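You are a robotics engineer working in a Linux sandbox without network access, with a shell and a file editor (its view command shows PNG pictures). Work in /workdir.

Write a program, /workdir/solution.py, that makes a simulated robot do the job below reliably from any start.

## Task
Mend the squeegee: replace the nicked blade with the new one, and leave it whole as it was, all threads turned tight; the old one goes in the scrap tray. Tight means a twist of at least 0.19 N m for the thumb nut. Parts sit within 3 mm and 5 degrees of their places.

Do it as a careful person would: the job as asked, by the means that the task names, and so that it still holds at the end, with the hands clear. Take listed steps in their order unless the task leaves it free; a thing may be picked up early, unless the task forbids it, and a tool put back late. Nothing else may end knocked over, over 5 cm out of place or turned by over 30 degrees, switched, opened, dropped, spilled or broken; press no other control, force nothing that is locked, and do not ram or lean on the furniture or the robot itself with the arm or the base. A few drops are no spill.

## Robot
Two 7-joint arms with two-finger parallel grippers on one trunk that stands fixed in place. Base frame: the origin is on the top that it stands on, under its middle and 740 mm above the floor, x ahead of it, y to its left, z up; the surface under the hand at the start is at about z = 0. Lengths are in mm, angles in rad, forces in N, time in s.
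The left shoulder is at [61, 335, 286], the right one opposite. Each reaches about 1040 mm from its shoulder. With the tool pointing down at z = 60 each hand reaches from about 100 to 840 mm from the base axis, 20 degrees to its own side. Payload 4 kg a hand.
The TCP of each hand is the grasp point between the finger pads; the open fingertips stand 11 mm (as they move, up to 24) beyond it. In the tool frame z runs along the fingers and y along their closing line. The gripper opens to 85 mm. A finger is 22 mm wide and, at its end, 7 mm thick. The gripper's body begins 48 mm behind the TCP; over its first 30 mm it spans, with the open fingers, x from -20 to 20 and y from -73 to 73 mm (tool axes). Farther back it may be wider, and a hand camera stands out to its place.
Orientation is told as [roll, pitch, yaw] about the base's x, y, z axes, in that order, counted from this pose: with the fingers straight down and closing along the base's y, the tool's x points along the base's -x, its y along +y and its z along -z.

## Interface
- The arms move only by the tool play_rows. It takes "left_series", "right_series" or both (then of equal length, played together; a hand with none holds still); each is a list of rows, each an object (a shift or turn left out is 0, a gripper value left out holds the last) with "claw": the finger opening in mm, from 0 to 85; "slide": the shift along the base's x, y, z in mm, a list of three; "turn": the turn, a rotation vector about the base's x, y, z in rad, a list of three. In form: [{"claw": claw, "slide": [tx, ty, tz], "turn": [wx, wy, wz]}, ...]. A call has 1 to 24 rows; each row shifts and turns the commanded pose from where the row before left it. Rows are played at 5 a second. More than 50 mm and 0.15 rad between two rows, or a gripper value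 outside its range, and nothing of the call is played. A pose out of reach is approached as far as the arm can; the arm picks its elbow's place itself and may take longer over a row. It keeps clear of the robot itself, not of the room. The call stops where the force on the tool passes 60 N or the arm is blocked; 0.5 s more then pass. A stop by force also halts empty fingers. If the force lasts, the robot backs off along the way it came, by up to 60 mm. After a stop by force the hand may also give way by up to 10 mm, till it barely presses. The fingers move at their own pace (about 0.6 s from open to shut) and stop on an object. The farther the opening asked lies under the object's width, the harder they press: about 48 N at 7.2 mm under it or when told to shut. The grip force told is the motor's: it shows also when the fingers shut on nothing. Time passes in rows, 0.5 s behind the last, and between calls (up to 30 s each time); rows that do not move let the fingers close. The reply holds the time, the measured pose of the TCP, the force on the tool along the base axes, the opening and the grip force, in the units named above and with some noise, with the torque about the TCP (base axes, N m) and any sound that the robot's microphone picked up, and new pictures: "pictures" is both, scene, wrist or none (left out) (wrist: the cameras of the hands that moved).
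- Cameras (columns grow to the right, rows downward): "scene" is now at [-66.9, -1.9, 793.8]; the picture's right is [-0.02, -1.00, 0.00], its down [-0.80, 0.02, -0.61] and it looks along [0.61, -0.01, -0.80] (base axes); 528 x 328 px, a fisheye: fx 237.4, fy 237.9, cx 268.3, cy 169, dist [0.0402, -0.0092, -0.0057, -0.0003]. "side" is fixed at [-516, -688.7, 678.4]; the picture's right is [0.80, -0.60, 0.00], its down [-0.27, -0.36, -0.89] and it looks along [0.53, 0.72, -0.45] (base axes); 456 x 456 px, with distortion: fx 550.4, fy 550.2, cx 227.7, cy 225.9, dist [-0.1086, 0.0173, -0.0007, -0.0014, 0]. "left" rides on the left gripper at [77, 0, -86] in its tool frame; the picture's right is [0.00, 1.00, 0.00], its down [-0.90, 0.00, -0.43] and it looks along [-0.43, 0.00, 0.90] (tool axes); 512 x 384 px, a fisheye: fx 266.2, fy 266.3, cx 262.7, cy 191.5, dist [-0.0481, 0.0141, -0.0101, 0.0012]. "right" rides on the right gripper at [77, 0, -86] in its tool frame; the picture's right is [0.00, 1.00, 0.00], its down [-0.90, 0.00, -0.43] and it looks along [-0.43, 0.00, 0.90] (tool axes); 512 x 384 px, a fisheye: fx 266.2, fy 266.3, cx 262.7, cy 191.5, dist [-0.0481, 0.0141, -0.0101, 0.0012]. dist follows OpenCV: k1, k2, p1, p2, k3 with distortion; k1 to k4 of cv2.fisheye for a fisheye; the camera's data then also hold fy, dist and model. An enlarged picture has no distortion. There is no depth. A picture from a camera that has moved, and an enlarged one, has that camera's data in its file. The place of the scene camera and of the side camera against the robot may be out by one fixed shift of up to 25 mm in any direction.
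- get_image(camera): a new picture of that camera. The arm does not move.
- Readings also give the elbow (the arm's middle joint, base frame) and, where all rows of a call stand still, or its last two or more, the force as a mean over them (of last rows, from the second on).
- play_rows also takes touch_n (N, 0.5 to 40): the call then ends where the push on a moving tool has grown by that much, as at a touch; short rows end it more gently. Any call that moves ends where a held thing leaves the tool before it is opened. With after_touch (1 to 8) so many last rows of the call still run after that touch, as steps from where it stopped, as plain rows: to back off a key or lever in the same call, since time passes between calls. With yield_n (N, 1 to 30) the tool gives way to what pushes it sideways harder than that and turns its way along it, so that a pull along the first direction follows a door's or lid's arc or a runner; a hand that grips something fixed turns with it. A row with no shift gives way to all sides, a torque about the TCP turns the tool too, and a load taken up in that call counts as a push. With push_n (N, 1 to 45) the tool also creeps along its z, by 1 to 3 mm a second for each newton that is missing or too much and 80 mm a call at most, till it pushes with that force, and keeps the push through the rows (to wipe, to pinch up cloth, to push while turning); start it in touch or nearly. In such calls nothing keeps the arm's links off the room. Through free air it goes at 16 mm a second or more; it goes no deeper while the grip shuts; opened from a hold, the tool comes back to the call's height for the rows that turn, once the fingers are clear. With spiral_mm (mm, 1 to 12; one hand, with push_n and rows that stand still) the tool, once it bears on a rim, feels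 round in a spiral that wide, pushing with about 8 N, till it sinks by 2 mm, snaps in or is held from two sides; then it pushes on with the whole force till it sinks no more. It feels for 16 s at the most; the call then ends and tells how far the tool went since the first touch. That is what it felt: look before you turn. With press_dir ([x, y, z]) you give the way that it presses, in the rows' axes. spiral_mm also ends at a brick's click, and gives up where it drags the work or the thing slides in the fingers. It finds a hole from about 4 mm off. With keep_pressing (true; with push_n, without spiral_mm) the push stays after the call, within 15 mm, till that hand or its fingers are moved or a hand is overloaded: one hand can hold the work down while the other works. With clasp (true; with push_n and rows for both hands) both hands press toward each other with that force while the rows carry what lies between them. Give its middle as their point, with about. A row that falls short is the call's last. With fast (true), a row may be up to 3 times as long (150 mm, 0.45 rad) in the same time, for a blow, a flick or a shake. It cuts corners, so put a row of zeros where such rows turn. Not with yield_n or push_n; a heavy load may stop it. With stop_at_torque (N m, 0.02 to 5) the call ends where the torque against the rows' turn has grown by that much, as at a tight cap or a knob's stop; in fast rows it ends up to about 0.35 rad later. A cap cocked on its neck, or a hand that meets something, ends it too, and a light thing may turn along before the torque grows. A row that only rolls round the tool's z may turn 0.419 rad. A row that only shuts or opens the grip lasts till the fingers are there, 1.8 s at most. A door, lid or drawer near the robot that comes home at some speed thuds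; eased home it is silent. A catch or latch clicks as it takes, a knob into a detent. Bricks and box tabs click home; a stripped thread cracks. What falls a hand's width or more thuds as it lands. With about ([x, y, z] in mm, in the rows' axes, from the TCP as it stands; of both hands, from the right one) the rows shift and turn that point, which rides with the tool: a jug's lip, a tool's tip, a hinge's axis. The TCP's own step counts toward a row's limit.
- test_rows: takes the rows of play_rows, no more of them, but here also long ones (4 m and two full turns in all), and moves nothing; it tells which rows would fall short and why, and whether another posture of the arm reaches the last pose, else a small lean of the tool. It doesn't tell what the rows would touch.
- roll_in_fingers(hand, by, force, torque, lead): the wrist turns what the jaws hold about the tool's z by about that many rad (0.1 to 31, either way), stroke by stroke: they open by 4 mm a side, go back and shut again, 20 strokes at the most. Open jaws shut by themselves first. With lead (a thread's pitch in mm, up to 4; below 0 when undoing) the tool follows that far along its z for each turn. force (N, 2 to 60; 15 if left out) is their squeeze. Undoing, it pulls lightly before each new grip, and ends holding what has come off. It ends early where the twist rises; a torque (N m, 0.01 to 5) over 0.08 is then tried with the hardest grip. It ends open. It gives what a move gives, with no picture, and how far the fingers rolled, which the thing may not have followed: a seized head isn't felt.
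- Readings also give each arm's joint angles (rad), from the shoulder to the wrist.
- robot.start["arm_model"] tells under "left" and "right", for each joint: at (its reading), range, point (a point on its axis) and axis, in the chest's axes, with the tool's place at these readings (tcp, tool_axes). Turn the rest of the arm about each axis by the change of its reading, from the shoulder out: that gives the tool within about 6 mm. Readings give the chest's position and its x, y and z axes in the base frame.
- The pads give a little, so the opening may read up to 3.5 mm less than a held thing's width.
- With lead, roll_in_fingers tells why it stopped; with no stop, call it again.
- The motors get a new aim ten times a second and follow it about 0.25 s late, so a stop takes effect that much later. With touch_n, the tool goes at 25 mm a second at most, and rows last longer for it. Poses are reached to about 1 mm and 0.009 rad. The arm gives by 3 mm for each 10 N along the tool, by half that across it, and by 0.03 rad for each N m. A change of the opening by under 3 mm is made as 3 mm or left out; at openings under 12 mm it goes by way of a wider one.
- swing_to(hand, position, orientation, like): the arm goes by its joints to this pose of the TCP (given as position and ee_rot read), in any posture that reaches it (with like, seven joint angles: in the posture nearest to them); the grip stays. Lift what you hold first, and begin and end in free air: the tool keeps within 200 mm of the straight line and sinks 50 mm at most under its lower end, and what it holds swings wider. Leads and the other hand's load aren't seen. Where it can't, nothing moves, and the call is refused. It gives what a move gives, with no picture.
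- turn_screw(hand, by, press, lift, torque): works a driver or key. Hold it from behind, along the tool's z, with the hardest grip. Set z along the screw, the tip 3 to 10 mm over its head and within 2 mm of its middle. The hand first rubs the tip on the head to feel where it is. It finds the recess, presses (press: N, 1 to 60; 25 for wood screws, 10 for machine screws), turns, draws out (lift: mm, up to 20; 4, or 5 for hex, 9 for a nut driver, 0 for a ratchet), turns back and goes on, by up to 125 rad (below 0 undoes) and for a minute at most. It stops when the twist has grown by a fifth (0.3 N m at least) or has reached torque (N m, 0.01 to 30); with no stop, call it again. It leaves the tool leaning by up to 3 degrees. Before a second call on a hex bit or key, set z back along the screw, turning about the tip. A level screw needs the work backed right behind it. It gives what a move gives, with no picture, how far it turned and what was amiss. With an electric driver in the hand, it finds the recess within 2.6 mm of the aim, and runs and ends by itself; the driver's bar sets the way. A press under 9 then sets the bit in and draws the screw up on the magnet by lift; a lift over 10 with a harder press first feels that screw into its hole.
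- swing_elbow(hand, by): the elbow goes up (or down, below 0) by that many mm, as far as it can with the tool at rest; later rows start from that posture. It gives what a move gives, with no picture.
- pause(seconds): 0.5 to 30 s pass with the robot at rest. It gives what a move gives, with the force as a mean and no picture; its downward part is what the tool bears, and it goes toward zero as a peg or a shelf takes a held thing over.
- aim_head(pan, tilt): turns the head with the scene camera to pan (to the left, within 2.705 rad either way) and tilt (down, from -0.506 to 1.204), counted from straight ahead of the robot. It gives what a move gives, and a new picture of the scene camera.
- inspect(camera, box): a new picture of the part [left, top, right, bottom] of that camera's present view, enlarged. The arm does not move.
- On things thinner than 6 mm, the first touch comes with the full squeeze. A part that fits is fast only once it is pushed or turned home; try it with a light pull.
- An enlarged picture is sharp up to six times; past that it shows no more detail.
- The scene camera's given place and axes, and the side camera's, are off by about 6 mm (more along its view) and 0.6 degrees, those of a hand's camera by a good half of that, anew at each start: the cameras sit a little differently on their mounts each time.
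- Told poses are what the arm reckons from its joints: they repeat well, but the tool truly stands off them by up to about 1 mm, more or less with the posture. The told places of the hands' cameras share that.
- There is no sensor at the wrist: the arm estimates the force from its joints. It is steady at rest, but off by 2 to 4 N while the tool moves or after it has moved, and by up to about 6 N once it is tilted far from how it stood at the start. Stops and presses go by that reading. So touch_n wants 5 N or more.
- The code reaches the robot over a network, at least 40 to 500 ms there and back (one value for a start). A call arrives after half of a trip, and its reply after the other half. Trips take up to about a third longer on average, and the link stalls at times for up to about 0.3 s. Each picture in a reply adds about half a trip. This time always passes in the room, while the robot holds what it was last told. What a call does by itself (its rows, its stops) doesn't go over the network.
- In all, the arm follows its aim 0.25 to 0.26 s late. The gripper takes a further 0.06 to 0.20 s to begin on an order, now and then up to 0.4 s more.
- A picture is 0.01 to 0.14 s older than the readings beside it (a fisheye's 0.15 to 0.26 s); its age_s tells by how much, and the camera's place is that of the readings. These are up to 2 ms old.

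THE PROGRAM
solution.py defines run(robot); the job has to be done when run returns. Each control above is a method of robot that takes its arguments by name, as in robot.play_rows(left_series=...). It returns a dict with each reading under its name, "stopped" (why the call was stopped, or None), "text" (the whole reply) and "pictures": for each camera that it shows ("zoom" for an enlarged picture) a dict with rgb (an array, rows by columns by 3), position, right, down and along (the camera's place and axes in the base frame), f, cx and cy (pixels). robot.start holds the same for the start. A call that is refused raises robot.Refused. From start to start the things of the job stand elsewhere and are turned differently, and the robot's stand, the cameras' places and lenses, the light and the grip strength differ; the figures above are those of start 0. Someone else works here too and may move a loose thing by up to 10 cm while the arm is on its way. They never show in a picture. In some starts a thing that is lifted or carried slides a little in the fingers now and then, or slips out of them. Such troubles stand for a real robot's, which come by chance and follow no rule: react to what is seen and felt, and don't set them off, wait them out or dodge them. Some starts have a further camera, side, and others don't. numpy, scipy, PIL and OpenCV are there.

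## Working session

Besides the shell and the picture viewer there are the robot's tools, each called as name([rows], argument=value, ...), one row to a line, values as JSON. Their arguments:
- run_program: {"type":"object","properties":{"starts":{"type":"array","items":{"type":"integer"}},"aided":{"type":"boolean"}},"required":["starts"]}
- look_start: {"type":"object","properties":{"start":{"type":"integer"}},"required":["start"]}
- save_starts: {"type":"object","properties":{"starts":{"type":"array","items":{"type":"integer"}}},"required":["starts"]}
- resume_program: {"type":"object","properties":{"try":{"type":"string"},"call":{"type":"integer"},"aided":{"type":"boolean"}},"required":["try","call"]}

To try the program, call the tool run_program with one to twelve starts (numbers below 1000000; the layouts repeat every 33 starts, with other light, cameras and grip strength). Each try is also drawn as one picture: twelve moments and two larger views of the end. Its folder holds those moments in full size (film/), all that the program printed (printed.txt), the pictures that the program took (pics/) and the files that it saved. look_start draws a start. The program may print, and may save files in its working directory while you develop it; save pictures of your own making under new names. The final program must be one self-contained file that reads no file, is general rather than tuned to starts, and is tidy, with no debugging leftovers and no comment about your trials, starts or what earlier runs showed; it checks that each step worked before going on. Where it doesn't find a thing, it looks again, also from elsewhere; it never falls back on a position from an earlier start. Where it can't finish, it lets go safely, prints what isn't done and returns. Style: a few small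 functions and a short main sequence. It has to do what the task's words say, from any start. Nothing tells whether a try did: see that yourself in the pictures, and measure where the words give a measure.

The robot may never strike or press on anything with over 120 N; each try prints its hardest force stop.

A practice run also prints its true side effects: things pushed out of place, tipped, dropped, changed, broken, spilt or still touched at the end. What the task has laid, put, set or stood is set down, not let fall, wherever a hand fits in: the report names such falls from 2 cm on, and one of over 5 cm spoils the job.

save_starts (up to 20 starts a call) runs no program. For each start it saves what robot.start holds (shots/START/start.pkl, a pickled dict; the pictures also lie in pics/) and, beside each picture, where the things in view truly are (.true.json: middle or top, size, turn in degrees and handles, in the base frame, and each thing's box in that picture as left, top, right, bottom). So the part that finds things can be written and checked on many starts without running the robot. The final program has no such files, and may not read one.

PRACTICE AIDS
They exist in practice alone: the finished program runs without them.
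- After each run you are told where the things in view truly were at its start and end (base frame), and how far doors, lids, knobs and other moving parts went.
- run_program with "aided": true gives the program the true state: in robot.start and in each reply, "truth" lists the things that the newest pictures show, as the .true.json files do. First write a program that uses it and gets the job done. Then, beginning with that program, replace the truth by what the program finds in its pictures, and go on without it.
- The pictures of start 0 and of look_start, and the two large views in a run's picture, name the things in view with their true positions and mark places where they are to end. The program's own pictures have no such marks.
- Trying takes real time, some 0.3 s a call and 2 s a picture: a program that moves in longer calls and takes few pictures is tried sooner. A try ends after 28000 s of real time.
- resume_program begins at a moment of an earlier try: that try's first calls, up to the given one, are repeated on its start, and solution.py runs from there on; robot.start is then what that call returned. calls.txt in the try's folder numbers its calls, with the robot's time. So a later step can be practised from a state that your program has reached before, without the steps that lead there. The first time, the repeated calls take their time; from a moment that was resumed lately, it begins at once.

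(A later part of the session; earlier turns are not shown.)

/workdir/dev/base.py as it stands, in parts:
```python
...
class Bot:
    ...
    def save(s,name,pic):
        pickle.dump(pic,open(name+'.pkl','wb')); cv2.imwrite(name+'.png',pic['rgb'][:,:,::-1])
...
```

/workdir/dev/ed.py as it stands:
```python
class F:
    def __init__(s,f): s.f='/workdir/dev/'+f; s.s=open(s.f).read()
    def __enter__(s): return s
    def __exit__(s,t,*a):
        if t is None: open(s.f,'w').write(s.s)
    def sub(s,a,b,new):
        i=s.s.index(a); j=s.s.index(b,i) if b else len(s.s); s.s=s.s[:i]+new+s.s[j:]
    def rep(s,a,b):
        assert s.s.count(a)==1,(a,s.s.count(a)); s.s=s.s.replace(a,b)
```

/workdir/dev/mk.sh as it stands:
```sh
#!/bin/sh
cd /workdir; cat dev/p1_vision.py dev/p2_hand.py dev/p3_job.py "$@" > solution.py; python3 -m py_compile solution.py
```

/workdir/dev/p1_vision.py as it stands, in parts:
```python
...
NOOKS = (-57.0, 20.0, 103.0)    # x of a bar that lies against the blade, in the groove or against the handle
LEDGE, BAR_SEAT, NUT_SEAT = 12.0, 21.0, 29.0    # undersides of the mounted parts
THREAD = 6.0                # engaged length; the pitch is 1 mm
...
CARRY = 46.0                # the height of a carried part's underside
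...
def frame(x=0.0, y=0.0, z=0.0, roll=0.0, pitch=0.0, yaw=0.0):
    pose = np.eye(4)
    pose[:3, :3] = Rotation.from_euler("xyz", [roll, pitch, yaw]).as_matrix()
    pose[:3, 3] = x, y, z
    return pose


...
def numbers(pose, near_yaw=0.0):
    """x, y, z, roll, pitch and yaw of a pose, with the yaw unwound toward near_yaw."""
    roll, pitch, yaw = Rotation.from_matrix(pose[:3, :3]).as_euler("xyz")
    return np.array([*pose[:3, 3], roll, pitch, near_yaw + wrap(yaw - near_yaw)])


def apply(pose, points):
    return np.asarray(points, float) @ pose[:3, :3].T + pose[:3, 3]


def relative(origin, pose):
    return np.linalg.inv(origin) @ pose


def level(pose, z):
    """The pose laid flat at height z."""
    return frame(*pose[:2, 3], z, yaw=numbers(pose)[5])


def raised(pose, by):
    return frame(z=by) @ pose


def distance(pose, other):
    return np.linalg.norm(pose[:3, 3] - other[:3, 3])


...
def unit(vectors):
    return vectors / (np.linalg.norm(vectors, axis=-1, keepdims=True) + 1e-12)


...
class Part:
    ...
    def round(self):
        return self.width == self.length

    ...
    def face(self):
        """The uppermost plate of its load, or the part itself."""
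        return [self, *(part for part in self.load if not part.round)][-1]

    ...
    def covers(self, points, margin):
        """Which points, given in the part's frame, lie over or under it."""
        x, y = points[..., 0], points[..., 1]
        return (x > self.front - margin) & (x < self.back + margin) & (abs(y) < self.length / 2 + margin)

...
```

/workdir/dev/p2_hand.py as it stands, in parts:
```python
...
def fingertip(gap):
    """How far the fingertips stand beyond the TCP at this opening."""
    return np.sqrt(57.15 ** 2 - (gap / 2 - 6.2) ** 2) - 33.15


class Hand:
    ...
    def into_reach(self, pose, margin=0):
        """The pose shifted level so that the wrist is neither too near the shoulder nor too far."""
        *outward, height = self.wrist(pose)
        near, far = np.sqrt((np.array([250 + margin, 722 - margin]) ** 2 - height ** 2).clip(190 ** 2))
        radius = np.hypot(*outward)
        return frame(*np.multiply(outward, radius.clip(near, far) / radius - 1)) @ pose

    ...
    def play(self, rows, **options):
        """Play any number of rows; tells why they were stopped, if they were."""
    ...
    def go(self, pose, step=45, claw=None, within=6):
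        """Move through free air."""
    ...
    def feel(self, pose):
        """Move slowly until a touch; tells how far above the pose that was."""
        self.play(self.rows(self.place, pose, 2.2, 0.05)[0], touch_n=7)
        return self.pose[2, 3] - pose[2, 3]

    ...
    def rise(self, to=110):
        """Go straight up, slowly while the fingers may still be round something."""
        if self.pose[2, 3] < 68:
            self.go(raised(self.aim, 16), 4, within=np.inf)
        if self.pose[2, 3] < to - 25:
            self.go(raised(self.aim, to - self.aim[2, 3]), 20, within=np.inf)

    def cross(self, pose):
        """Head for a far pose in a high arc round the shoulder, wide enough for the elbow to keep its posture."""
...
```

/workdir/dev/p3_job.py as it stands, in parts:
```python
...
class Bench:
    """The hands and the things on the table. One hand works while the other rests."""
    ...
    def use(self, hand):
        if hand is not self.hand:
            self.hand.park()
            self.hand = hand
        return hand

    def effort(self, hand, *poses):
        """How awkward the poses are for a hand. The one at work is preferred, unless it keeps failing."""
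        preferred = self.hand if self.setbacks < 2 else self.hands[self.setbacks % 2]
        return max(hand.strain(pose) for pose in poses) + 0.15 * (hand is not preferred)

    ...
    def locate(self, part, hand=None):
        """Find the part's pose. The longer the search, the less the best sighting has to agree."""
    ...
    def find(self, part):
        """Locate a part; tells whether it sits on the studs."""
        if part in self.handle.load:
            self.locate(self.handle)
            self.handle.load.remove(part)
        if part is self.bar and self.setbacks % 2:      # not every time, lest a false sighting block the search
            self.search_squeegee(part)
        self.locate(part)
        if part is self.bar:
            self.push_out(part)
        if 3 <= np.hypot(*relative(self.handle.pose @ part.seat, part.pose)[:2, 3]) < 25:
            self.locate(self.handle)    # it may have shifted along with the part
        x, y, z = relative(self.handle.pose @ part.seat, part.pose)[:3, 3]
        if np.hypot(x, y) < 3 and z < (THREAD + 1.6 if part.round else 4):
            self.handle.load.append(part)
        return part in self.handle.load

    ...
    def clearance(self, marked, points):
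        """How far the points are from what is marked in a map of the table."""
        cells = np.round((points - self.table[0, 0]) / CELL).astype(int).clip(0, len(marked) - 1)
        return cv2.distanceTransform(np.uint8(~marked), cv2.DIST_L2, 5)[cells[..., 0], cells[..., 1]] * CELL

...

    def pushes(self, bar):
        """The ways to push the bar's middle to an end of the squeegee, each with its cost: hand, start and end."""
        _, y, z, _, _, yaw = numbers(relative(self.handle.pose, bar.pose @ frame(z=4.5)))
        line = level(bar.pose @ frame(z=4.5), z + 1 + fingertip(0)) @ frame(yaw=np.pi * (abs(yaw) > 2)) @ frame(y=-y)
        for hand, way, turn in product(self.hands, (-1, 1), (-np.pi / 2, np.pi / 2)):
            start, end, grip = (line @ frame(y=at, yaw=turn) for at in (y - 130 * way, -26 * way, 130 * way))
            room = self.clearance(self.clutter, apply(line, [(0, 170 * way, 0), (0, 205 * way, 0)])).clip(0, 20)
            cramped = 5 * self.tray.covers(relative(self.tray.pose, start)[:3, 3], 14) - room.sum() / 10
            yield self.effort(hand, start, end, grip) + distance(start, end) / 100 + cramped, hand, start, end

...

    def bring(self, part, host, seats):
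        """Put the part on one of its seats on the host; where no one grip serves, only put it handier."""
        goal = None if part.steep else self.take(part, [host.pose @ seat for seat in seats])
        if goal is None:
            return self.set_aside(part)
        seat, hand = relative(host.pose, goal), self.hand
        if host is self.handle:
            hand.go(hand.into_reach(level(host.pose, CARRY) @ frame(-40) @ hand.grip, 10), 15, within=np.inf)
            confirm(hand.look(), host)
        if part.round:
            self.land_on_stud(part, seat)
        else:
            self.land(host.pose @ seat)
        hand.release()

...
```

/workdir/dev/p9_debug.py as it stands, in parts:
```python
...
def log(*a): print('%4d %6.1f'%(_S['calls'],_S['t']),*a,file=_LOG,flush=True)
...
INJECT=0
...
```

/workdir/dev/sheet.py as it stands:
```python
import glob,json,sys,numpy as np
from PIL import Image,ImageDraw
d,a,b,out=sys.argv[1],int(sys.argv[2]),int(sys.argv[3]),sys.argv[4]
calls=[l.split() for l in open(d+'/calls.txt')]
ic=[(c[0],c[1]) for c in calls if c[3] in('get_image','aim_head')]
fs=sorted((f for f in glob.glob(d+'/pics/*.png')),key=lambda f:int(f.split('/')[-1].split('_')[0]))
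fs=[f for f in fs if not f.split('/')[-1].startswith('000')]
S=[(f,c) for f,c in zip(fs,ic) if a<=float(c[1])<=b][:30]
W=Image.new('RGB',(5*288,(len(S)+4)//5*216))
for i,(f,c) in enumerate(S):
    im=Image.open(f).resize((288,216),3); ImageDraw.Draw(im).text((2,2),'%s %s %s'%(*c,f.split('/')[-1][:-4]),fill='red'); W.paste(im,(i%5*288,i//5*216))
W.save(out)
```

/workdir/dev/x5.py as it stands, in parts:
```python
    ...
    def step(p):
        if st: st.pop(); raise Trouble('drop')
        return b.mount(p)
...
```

View /tmp/a.png

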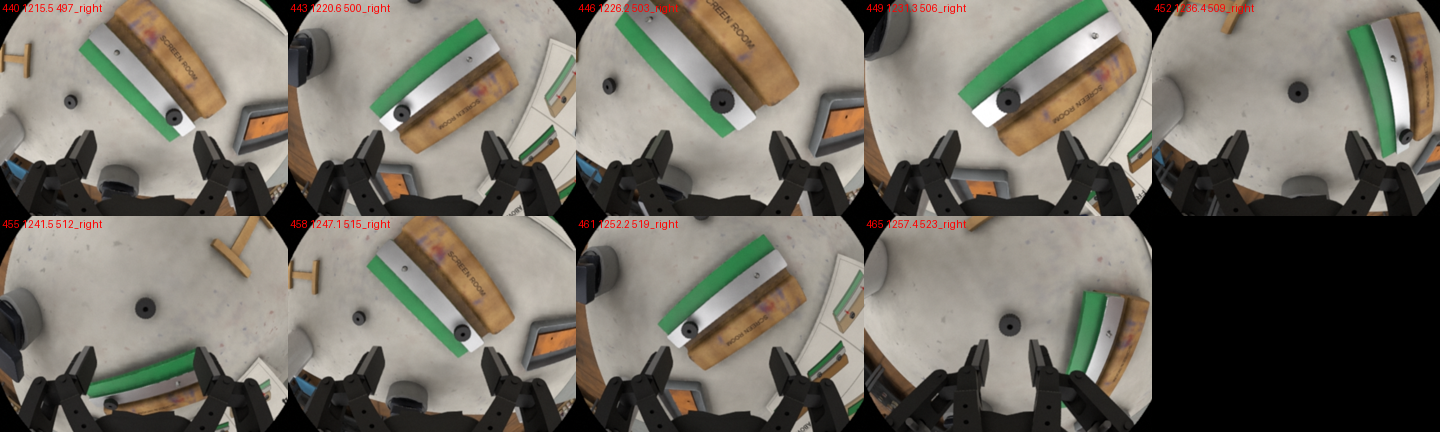

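run_program(starts=[364,365,367,368,369,370,373,374,375,376,378])

```text
start 364: the program ran to its end; ended at 1900 s after 774 calls; force stops 0; side effects: none; picture: runs/069_start364/film.png
truly, at the start (base frame, mm): squeegee handle middle [304.0, 53.0, 18.0], turned -75.0 degrees; new blade middle [236.0, 302.0, 17.0], turned -74.0 degrees; clamp bar middle [272.0, 44.0, 25.0], turned -75.0 degrees; thumb nut middle [256.0, 104.0, 36.0], turned -75.0 degrees; thumb nut middle [288.0, -16.0, 36.0], turned -75.0 degrees; nicked blade middle [259.0, 41.0, 16.0], turned -75.0 degrees; scrap top [236.0, -289.0, 4.0], turned -82.0 degrees; leaflet middle [536.0, 135.0, 133.0], turned -91.0 degrees; blade rest middle [236.0, 302.0, 6.0], turned -74.0 degrees; scrap tray middle [236.0, -289.0, 15.0], turned -82.0 degrees
truly, at the end (base frame, mm): squeegee handle middle [305.0, 54.0, 18.0], turned -74.0 degrees; new blade middle [260.0, 41.0, 16.0], turned -74.0 degrees; clamp bar middle [272.0, 46.0, 25.0], turned -74.0 degrees; thumb nut middle [256.0, 105.0, 36.0], turned 151.0 degrees; thumb nut middle [290.0, -15.0, 36.0], turned 131.0 degrees; nicked blade middle [235.0, -289.0, 9.0], turned -82.0 degrees; scrap top [236.0, -289.0, 4.0], turned -82.0 degrees; cloud piece middle [294.0, -833.0, 12.0], turned -78.0 degrees; headland piece middle [182.0, -825.0, 12.0], turned -73.0 degrees; relief ink tin middle [570.0, -662.0, 35.0], turned -84.0 degrees; sky piece middle [280.0, -954.0, 12.0], turned -99.0 degrees; relief ink tin middle [590.0, -782.0, 28.0], turned -67.0 degrees; hull piece middle [170.0, -962.0, 12.0], turned -104.0 degrees
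Setback: the new blade is not in the fingers.
Setback: the new blade is not in the fingers.
The first nut resists with 0.26 N m.
Setback: the second nut is not where it should be.
The second nut resists with 0.31 N m.

start 365: the program ran to its end; ended at 1603 s after 698 calls; force stops 0; side effects: none; picture: runs/069_start365/film.png
truly, at the start (base frame, mm): squeegee handle middle [215.0, -119.0, 18.0], turned -123.0 degrees; new blade middle [220.0, 179.0, 17.0], turned -115.0 degrees; clamp bar middle [187.0, -101.0, 25.0], turned -123.0 degrees; thumb nut middle [221.0, -49.0, 36.0], turned -123.0 degrees; thumb nut middle [153.0, -153.0, 36.0], turned -123.0 degrees; nicked blade middle [176.0, -94.0, 16.0], turned -123.0 degrees; scrap top [312.0, -444.0, 4.0], turned -85.0 degrees; leaflet middle [486.0, -44.0, 133.0], turned -98.0 degrees; screen ink pot middle [570.0, -588.0, 65.0], turned -102.0 degrees; scrap tray middle [312.0, -444.0, 15.0], turned -85.0 degrees; blade rest middle [220.0, 179.0, 6.0], turned -115.0 degrees; relief ink tin middle [570.0, -812.0, 35.0], turned -84.0 degrees
truly, at the end (base frame, mm): squeegee handle middle [216.0, -121.0, 18.0], turned -122.0 degrees; new blade middle [177.0, -97.0, 16.0], turned -122.0 degrees; clamp bar middle [188.0, -103.0, 25.0], turned -121.0 degrees; thumb nut middle [220.0, -51.0, 36.0], turned 96.0 degrees; thumb nut middle [155.0, -156.0, 36.0], turned 85.0 degrees; nicked blade middle [311.0, -443.0, 9.0], turned -84.0 degrees; scrap top [312.0, -444.0, 4.0], turned -85.0 degrees; relief ink tin middle [570.0, -812.0, 35.0], turned -84.0 degrees; screen ink pot middle [570.0, -588.0, 65.0], turned -102.0 degrees; cloud piece middle [294.0, -983.0, 12.0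], turned -78.0 degrees; headland piece middle [183.0, -975.0, 12.0], turned -73.0 degrees; relief ink tin middle [590.0, -932.0, 28.0], turned -67.0 degrees; scrap tray middle [312.0, -444.0, 15.0], turned -85.0 degrees
Setback: the nicked blade does not go down to its place.
The first nut resists with 0.28 N m.
The second nut resists with 0.26 N m.

start 367: the program ran to its end; ended at 1835 s after 795 calls; force stops 0; side effects: none; picture: runs/069_start367/film.png
truly, at the start (base frame, mm): squeegee handle middle [314.0, -132.0, 18.0], turned -155.0 degrees; new blade middle [126.0, 155.0, 17.0], turned -83.0 degrees; clamp bar middle [300.0, -102.0, 25.0], turned -155.0 degrees; thumb nut middle [357.0, -76.0, 36.0], turned -155.0 degrees; thumb nut middle [244.0, -128.0, 36.0], turned -155.0 degrees; nicked blade middle [295.0, -90.0, 16.0], turned -155.0 degrees; scrap top [278.0, -413.0, 4.0], turned -74.0 degrees; screen ink pot middle [620.0, -588.0, 65.0], turned -102.0 degrees; leaflet middle [572.0, -114.0, 133.0], turned -93.0 degrees; scrap tray middle [278.0, -413.0, 15.0], turned -74.0 degrees; relief ink tin middle [620.0, -812.0, 35.0], turned -84.0 degrees
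truly, at the end (base frame, mm): squeegee handle middle [319.0, -135.0, 18.0], turned -155.0 degrees; new blade middle [300.0, -93.0, 16.0], turned -155.0 degrees; clamp bar middle [306.0, -104.0, 25.0], turned -155.0 degrees; thumb nut middle [362.0, -79.0, 36.0], turned 45.0 degrees; thumb nut middle [249.0, -131.0, 36.0], turned 62.0 degrees; nicked blade middle [276.0, -411.0, 9.0], turned 107.0 degrees; scrap top [278.0, -413.0, 4.0], turned -74.0 degrees; cloud piece middle [344.0, -983.0, 12.0], turned -78.0 degrees; screen ink pot middle [620.0, -588.0, 65.0], turned -102.0 degrees; relief ink tin middle [620.0, -812.0, 35.0], turned -84.0 degrees; headland piece middle [232.0, -975.0, 12.0], turned -73.0 degrees
Setback: the clamp bar is not where it should be.
The first nut resists with 0.28 N m.
The second nut resists with 0.33 N m.

start 368: the program ran to its end; ended at 1572 s after 641 calls; force stops 0; side effects: none; picture: runs/069_start368/film.png
truly, at the start (base frame, mm): squeegee handle middle [300.0, 162.0, 18.0], turned -140.0 degrees; new blade middle [168.0, 480.0, 17.0], turned -71.0 degrees; clamp bar middle [278.0, 187.0, 25.0], turned -140.0 degrees; thumb nut middle [326.0, 227.0, 36.0], turned -140.0 degrees; thumb nut middle [231.0, 147.0, 36.0], turned -140.0 degrees; nicked blade middle [270.0, 197.0, 16.0], turned -140.0 degrees; scrap top [147.0, -124.0, 4.0], turned -94.0 degrees; leaflet middle [578.0, 287.0, 133.0], turned -87.0 degrees; scrap tray middle [147.0, -124.0, 15.0], turned -94.0 degrees; blade rest middle [168.0, 480.0, 6.0], turned -71.0 degrees
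truly, at the end (base frame, mm): squeegee handle middle [301.0, 168.0, 18.0], turned -141.0 degrees; new blade middle [273.0, 204.0, 16.0], turned -141.0 degrees; clamp bar middle [281.0, 193.0, 25.0], turned -141.0 degrees; thumb nut middle [329.0, 233.0, 36.0], turned 75.0 degrees; thumb nut middle [233.0, 154.0, 36.0], turned 54.0 degrees; nicked blade middle [148.0, -125.0, 9.0], turned -95.0 degrees; scrap top [147.0, -124.0, 4.0], turned -94.0 degrees; sky piece middle [330.0, -804.0, 12.0], turned -99.0 degrees; cloud piece middle [344.0, -683.0, 12.0], turned -78.0 degrees; headland piece middle [232.0, -675.0, 12.0], turned -73.0 degrees; hull piece middle [220.0, -812.0, 12.0], turned -104.0 degrees; relief ink tin middle [640.0, -632.0, 28.0], turned -67.0 degrees
The first nut resists with 0.28 N m.
The second nut resists with 0.34 N m.

start 369: the program ran to its end; ended at 1460 s after 586 calls; force stops 0; side effects: none; picture: runs/069_start369/film.png
truly, at the start (base frame, mm): squeegee handle middle [269.0, 16.0, 18.0], turned -102.0 degrees; new blade middle [225.0, 337.0, 17.0], turned -61.0 degrees; clamp bar middle [236.0, 23.0, 25.0], turned -102.0 degrees; thumb nut middle [250.0, 83.0, 36.0], turned -102.0 degrees; thumb nut middle [224.0, -38.0, 36.0], turned -102.0 degrees; nicked blade middle [224.0, 25.0, 16.0], turned -102.0 degrees; scrap top [371.0, -352.0, 4.0], turned -63.0 degrees; leaflet middle [535.0, 91.0, 133.0], turned -76.0 degrees; blade rest middle [225.0, 337.0, 6.0], turned -61.0 degrees; scrap tray middle [371.0, -352.0, 15.0], turned -63.0 degrees
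truly, at the end (base frame, mm): squeegee handle middle [269.0, 21.0, 18.0], turned -103.0 degrees; new blade middle [225.0, 33.0, 16.0], turned -103.0 degrees; clamp bar middle [237.0, 30.0, 25.0], turned -104.0 degrees; thumb nut middle [252.0, 89.0, 36.0], turned 119.0 degrees; thumb nut middle [223.0, -31.0, 36.0], turned 105.0 degrees; nicked blade middle [372.0, -350.0, 9.0], turned -63.0 degrees; scrap top [371.0, -352.0, 4.0], turned -63.0 degrees; cloud piece middle [344.0, -883.0, 12.0], turned -78.0 degrees; headland piece middle [232.0, -875.0, 12.0], turned -73.0 degrees; relief ink tin middle [620.0, -712.0, 35.0], turned -84.0 degrees; sky piece middle [329.0, -1004.0, 12.0], turned -99.0 degrees; hull piece middle [219.0, -1012.0, 12.0], turned -104.0 degrees; relief ink tin middle [640.0, -832.0, 28.0], turned -67.0 degrees
The first nut resists with 0.30 N m.
The second nut resists with 0.24 N m.

start 370: the program ran to its end; ended at 1473 s after 612 calls; force stops 0; side effects: none; picture: runs/069_start370/film.png
truly, at the start (base frame, mm): squeegee handle middle [349.0, -9.0, 18.0], turned -60.0 degrees; new blade middle [334.0, 252.0, 17.0], turned -101.0 degrees; clamp bar middle [321.0, -25.0, 25.0], turned -61.0 degrees; thumb nut middle [290.0, 29.0, 36.0], turned -60.0 degrees; thumb nut middle [351.0, -79.0, 36.0], turned -60.0 degrees; nicked blade middle [309.0, -32.0, 16.0], turned -60.0 degrees; scrap top [230.0, -377.0, 4.0], turned -116.0 degrees; leaflet middle [598.0, -102.0, 133.0], turned -91.0 degrees; blade rest middle [334.0, 252.0, 6.0], turned -101.0 degrees; screen ink pot middle [620.0, -538.0, 65.0], turned -102.0 degrees; scrap tray middle [230.0, -377.0, 15.0], turned -116.0 degrees
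truly, at the end (base frame, mm): squeegee handle middle [352.0, -8.0, 18.0], turned -60.0 degrees; new blade middle [312.0, -31.0, 16.0], turned -60.0 degrees; clamp bar middle [323.0, -24.0, 25.0], turned -61.0 degrees; thumb nut middle [292.0, 29.0, 36.0], turned 133.0 degrees; thumb nut middle [354.0, -79.0, 36.0], turned 139.0 degrees; nicked blade middle [231.0, -376.0, 9.0], turned -115.0 degrees; scrap top [230.0, -377.0, 4.0], turned -116.0 degrees; cloud piece middle [344.0, -933.0, 12.0], turned -78.0 degrees; headland piece middle [232.0, -925.0, 12.0], turned -73.0 degrees; relief ink tin middle [620.0, -762.0, 35.0], turned -84.0 degrees; screen ink pot middle [620.0, -538.0, 65.0], turned -102.0 degrees
The first nut resists with 0.27 N m.
The second nut resists with 0.37 N m.

start 373: the program ran to its end; ended at 1471 s after 604 calls; force stops 0; side effects: none; picture: runs/069_start373/film.png
truly, at the start (base frame, mm): squeegee handle middle [303.0, -69.0, 18.0], turned -73.0 degrees; new blade middle [318.0, 254.0, 17.0], turned -84.0 degrees; clamp bar middle [271.0, -79.0, 25.0], turned -73.0 degrees; thumb nut middle [254.0, -20.0, 36.0], turned -73.0 degrees; thumb nut middle [289.0, -138.0, 36.0], turned -73.0 degrees; nicked blade middle [259.0, -83.0, 16.0], turned -73.0 degrees; scrap top [305.0, -390.0, 4.0], turned -105.0 degrees; leaflet middle [573.0, -70.0, 133.0], turned -89.0 degrees; scrap tray middle [305.0, -390.0, 15.0], turned -105.0 degrees; screen ink pot middle [620.0, -538.0, 65.0], turned -102.0 degrees; blade rest middle [318.0, 254.0, 6.0], turned -84.0 degrees
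truly, at the end (base frame, mm): squeegee handle middle [303.0, -69.0, 18.0], turned -73.0 degrees; new blade middle [259.0, -82.0, 16.0], turned -73.0 degrees; clamp bar middle [271.0, -79.0, 25.0], turned -73.0 degrees; thumb nut middle [253.0, -19.0, 36.0], turned 128.0 degrees; thumb nut middle [289.0, -138.0, 36.0], turned 146.0 degrees; nicked blade middle [304.0, -388.0, 9.0], turned -105.0 degrees; scrap top [305.0, -390.0, 4.0], turned -105.0 degrees; cloud piece middle [344.0, -933.0, 12.0], turned -78.0 degrees; headland piece middle [233.0, -925.0, 12.0], turned -73.0 degrees; relief ink tin middle [620.0, -762.0, 35.0], turned -84.0 degrees; screen ink pot middle [620.0, -538.0, 65.0], turned -102.0 degrees
The first nut resists with 0.34 N m.
The second nut resists with 0.25 N m.

start 374: the program ran to its end; ended at 1958 s after 848 calls; force stops 0; side effects: none; picture: runs/069_start374/film.png
truly, at the start (base frame, mm): squeegee handle middle [276.0, -13.0, 18.0], turned -91.0 degrees; new blade middle [252.0, 322.0, 17.0], turned -87.0 degrees; clamp bar middle [243.0, -13.0, 25.0], turned -91.0 degrees; thumb nut middle [244.0, 49.0, 36.0], turned -91.0 degrees; thumb nut middle [243.0, -75.0, 36.0], turned -91.0 degrees; nicked blade middle [230.0, -13.0, 16.0], turned -91.0 degrees; scrap top [362.0, -338.0, 4.0], turned -116.0 degrees; leaflet middle [493.0, 63.0, 133.0], turned -96.0 degrees; scrap tray middle [362.0, -338.0, 15.0], turned -116.0 degrees; screen ink pot middle [620.0, -488.0, 65.0], turned -102.0 degrees; blade rest middle [252.0, 322.0, 6.0], turned -87.0 degrees
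truly, at the end (base frame, mm): squeegee handle middle [275.0, -8.0, 18.0], turned -90.0 degrees; new blade middle [229.0, -8.0, 16.0], turned -90.0 degrees; clamp bar middle [243.0, -8.0, 25.0], turned -90.0 degrees; thumb nut middle [243.0, 54.0, 36.0], turned 103.0 degrees; thumb nut middle [242.0, -70.0, 36.0], turned 127.0 degrees; nicked blade middle [363.0, -338.0, 9.0], turned -115.0 degrees; scrap top [362.0, -338.0, 4.0], turned -116.0 degrees; cloud piece middle [344.0, -883.0, 12.0], turned -78.0 degrees; headland piece middle [232.0, -875.0, 12.0], turned -73.0 degrees; relief ink tin middle [620.0, -712.0, 35.0], turned -84.0 degrees; sky piece middle [330.0, -1004.0, 12.0], turned -99.0 degrees; relief ink tin middle [640.0, -832.0, 28.0], turned -67.0 degrees; hull piece middle [220.0, -1012.0, 12.0], turned -104.0 degrees
The first nut resists with 0.30 N m.
Setback: the second nut has slid in the fingers.
Setback: the second nut has slid in the fingers.
The second nut resists with 0.33 N m.

start 375: the program ran to its end; ended at 1677 s after 704 calls; force stops 0; side effects: none; picture: runs/069_start375/film.png
truly, at the start (base frame, mm): squeegee handle middle [275.0, -23.0, 18.0], turned -65.0 degrees; new blade middle [252.0, 302.0, 17.0], turned -84.0 degrees; clamp bar middle [245.0, -37.0, 25.0], turned -65.0 degrees; thumb nut middle [220.0, 19.0, 36.0], turned -65.0 degrees; thumb nut middle [272.0, -93.0, 36.0], turned -65.0 degrees; nicked blade middle [234.0, -43.0, 16.0], turned -65.0 degrees; scrap top [300.0, -332.0, 4.0], turned -81.0 degrees; leaflet middle [505.0, 39.0, 133.0], turned -92.0 degrees; scrap tray middle [300.0, -332.0, 15.0], turned -81.0 degrees; screen ink pot middle [620.0, -488.0, 65.0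], turned -102.0 degrees; blade rest middle [252.0, 302.0, 6.0], turned -84.0 degrees
truly, at the end (base frame, mm): squeegee handle middle [276.0, -20.0, 18.0], turned -65.0 degrees; new blade middle [234.0, -39.0, 16.0], turned -65.0 degrees; clamp bar middle [246.0, -33.0, 25.0], turned -65.0 degrees; thumb nut middle [220.0, 22.0, 36.0], turned 125.0 degrees; thumb nut middle [272.0, -90.0, 36.0], turned -178.0 degrees; nicked blade middle [301.0, -333.0, 9.0], turned -81.0 degrees; scrap top [300.0, -332.0, 4.0], turned -81.0 degrees; cloud piece middle [344.0, -883.0, 12.0], turned -78.0 degrees; headland piece middle [232.0, -875.0, 12.0], turned -73.0 degrees; relief ink tin middle [620.0, -712.0, 35.0], turned -84.0 degrees; sky piece middle [330.0, -1004.0, 12.0], turned -99.0 degrees; relief ink tin middle [640.0, -832.0, 28.0], turned -67.0 degrees; hull piece middle [220.0, -1012.0, 12.0], turned -104.0 degrees
Setback: the clamp bar is not in the fingers.
The first nut resists with 0.26 N m.
The second nut resists with 0.28 N m.

start 376: the program ran to its end; ended at 1709 s after 628 calls; force stops 0; side effects: none; picture: runs/069_start376/film.png
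truly, at the start (base frame, mm): squeegee handle middle [265.0, 9.0, 18.0], turned -101.0 degrees; new blade middle [188.0, 299.0, 17.0], turned -91.0 degrees; clamp bar middle [233.0, 16.0, 25.0], turned -102.0 degrees; thumb nut middle [245.0, 76.0, 36.0], turned -101.0 degrees; thumb nut middle [220.0, -45.0, 36.0], turned -101.0 degrees; nicked blade middle [220.0, 18.0, 16.0], turned -101.0 degrees; scrap top [369.0, -345.0, 4.0], turned -93.0 degrees; leaflet middle [577.0, 9.0, 133.0], turned -85.0 degrees; scrap tray middle [369.0, -345.0, 15.0], turned -93.0 degrees; blade rest middle [188.0, 299.0, 6.0], turned -91.0 degrees
truly, at the end (base frame, mm): squeegee handle middle [268.0, 9.0, 18.0], turned -101.0 degrees; new blade middle [224.0, 18.0, 16.0], turned -101.0 degrees; clamp bar middle [235.0, 15.0, 25.0], turned -101.0 degrees; thumb nut middle [248.0, 76.0, 36.0], turned 126.0 degrees; thumb nut middle [224.0, -46.0, 36.0], turned 95.0 degrees; nicked blade middle [370.0, -345.0, 9.0], turned -93.0 degrees; scrap top [369.0, -345.0, 4.0], turned -93.0 degrees; cloud piece middle [344.0, -883.0, 12.0], turned -78.0 degrees; headland piece middle [232.0, -875.0, 12.0], turned -73.0 degrees; relief ink tin middle [620.0, -712.0, 35.0], turned -84.0 degrees; sky piece middle [329.0, -1004.0, 12.0], turned -99.0 degrees; relief ink tin middle [640.0, -832.0, 28.0], turned -67.0 degrees; hull piece middle [219.0, -1012.0, 12.0], turned -104.0 degrees
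The first nut resists with 0.25 N m.
Setback: the second nut is not in the fingers.
The second nut resists with 0.26 N m.

start 378: the program ran to its end; ended at 1550 s after 788 calls; force stops 0; side effects: none; picture: runs/069_start378/film.png
truly, at the start (base frame, mm): squeegee handle middle [257.0, 28.0, 18.0], turned -132.0 degrees; new blade middle [254.0, 340.0, 17.0], turned -101.0 degrees; clamp bar middle [233.0, 50.0, 25.0], turned -132.0 degrees; thumb nut middle [274.0, 96.0, 36.0], turned -132.0 degrees; thumb nut middle [192.0, 3.0, 36.0], turned -132.0 degrees; nicked blade middle [223.0, 58.0, 16.0], turned -132.0 degrees; scrap top [235.0, -283.0, 4.0], turned -111.0 degrees; leaflet middle [573.0, 25.0, 133.0], turned -83.0 degrees; blade rest middle [254.0, 340.0, 6.0], turned -101.0 degrees; scrap tray middle [235.0, -283.0, 15.0], turned -111.0 degrees
truly, at the end (base frame, mm): squeegee handle middle [258.0, 30.0, 18.0], turned -131.0 degrees; new blade middle [195.0, 92.0, 5.0], turned -131.0 degrees; clamp bar middle [362.0, -39.0, 4.0], turned -131.0 degrees; thumb nut middle [197.0, 188.0, 8.0], turned 110.0 degrees; thumb nut middle [154.0, 137.0, 8.0], turned 115.0 degrees; nicked blade middle [235.0, -283.0, 9.0], turned -111.0 degrees; scrap top [235.0, -283.0, 4.0], turned -111.0 degrees; cloud piece middle [344.0, -883.0, 12.0], turned -78.0 degrees; headland piece middle [232.0, -875.0, 12.0], turned -73.0 degrees; relief ink tin middle [620.0, -712.0, 35.0], turned -84.0 degrees; sky piece middle [329.0, -1004.0, 12.0], turned -99.0 degrees; hull piece middle [219.0, -1012.0, 12.0], turned -104.0 degrees; relief ink tin middle [640.0, -832.0, 28.0], turned -67.0 degrees
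Setback: the new blade is not in the fingers.
Setback: something is in the fingers' way at the new blade.
Setback: something is in the fingers' way at the new blade.
Setback: something is in the fingers' way at the new blade.
Setback: something is in the fingers' way at the new blade.
Setback: something is in the fingers' way at the new blade.
Setback: something is in the fingers' way at the new blade.
Setback: something is in the fingers' way at the new blade.
Setback: something is in the fingers' way at the new blade.
Setback: something is in the fingers' way at the new blade.
Not done: mount new blade
Not done: mount clamp bar
Not done: tighten first nut
Not done: tighten second nut
```

```bash
cd /workdir/runs; python3 ../dev/sheet.py 069_start378 830 960 /tmp/a.png; python3 -c "
from PIL import Image
im=Image.open('/tmp/a.png'); print(im.size); im.crop((0,0,1440,min(864,im.size[1]))).save('/tmp/a.png')"
```

```text
(1440, 864)
```

View /tmp/a.png

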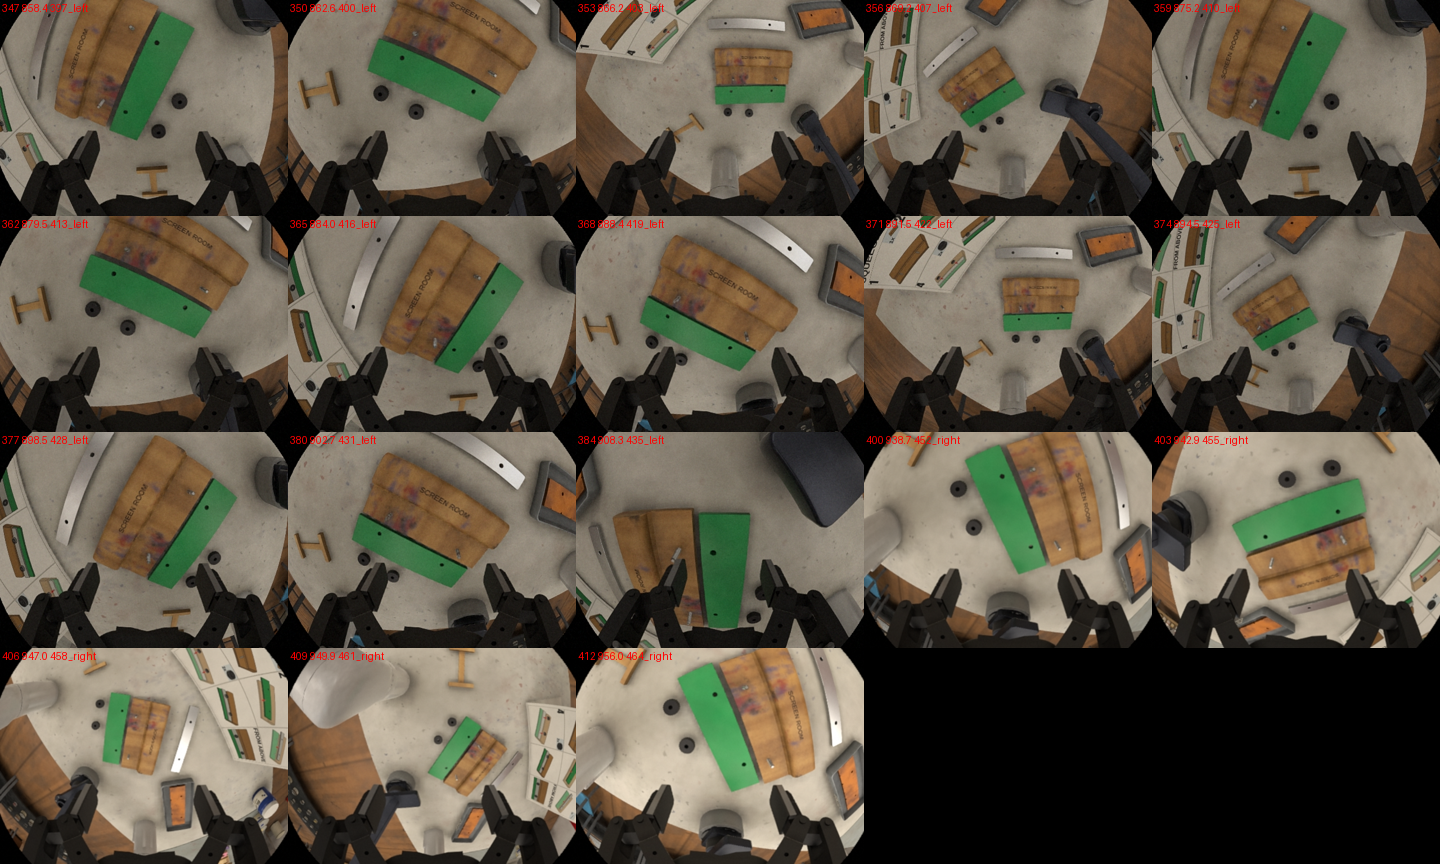

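```bash
cd /workdir/dev; python3 - <<'EOF'
from ed import F
with F('p1_vision.py') as f:
    f.sub('''NOOKS = ''','''LEDGE, BAR''','''GROOVE = 20.0               # where a bar lies that has fallen between that part and the blade
''')
with F('p3_job.py') as f:
    f.rep('''        if part is self.bar:
            self.push_out(part)''','''        if not part.round and self.in_nook(part):
            self.push_out(part)''')
    f.sub('''    def pushes(self, bar):''','''    def bring(''','''    def in_nook(self, part):
        """Whether a plate lies along the squeegee with no room for a finger beside it."""
        handle = self.handle
        x, y, z, _, _, yaw = numbers(relative(handle.pose, part.pose @ part.middle))
        nooks = [handle.face.front - part.width / 2 - 1, handle.back + part.width / 2 + 3, *[GROOVE] * part.narrow]
        return min(abs(x - nooks)) < 15 and abs(y) < 85 and z < BAR_SEAT + 3 and abs(np.sin(yaw)) < 0.1

    def pushes(self, part):
        """The ways to push a plate's middle to an end of the squeegee, each with its cost: hand, start and end."""
        core = part.pose @ part.middle @ frame(z=4.5)
        _, y, z, _, _, yaw = numbers(relative(self.handle.pose, core))
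        line = level(core, z + 1 + fingertip(0)) @ frame(yaw=np.pi * (abs(yaw) > 2)) @ frame(y=-y)
        for hand, way, turn in product(self.hands, (-1, 1), (-np.pi / 2, np.pi / 2)):
            start, end, grip = (line @ frame(y=at, yaw=turn) for at in (y - 130 * way, -26 * way, 130 * way))
            room = self.clearance(self.clutter, apply(line, [(0, 170 * way, 0), (0, 205 * way, 0)]))
            cramped = (part.width / 2 + 5 - room).clip(0).sum() / 10
            cramped += 5 * self.tray.covers(relative(self.tray.pose, start)[:3, 3], 14)
            yield self.effort(hand, start, end, grip) + distance(start, end) / 100 + cramped, hand, start, end

    def push_out(self, part):
        """Push a plate lengthwise out of its nook, if the shut fingers get down at its end."""
        _, hand, start, end = min(self.pushes(part), key=first)
        self.use(hand).cross(start)
        hand.go(raised(start, 50), claw=0)
        if hand.feel(start) < 3:
            hand.feel(end)
            shift = (end - start)[:3, 3]
            part.pose = frame(*shift - 9 * unit(shift)) @ part.pose
        hand.rise()
        self.locate(part)

''')
EOF
cat > x8.py <<'EOF'

_land=Bench.land; _rng=np.random.default_rng(); _left={'new blade':2,'clamp bar':1}
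def _ld(self,goal,tolerance=4):
    h=self.hand; part=h.held
    if _left.get(part.name) and distance(goal,self.handle.pose)<25:
        _left[part.name]-=1
        x,y=(-40,0) if _left[part.name] else (_rng.uniform(-48,-22),_rng.uniform(-25,25))
        if part is self.bar: x=_rng.choice([-60,20])
        h.go(h.into_reach(level(self.handle.pose,CARRY)@frame(x,y)@h.grip,10),15,within=np.inf)
        log('!!! INJECT',part.name,round(x),round(y)); h.play([{'claw':part.width+9},{},{}])
    return _land(self,goal,tolerance)
Bench.land=_ld
_ach=Bench.achieve
def _a(self,step,*p):
    if step.__name__=='tighten': return False
    r=_ach(self,step,*p); log('ROUND',step.__name__,[q.name for q in p],r,self.setbacks); return r
Bench.achieve=_a
EOF
./mk.sh dev/p9_debug.py dev/x8.py; awk 'length>118' p[123]_[vhj]*.py; python3 -c "
import numpy as np; print(abs(np.float64(3)-[1.,2.]))"
```

```text
[2. 1.]
```

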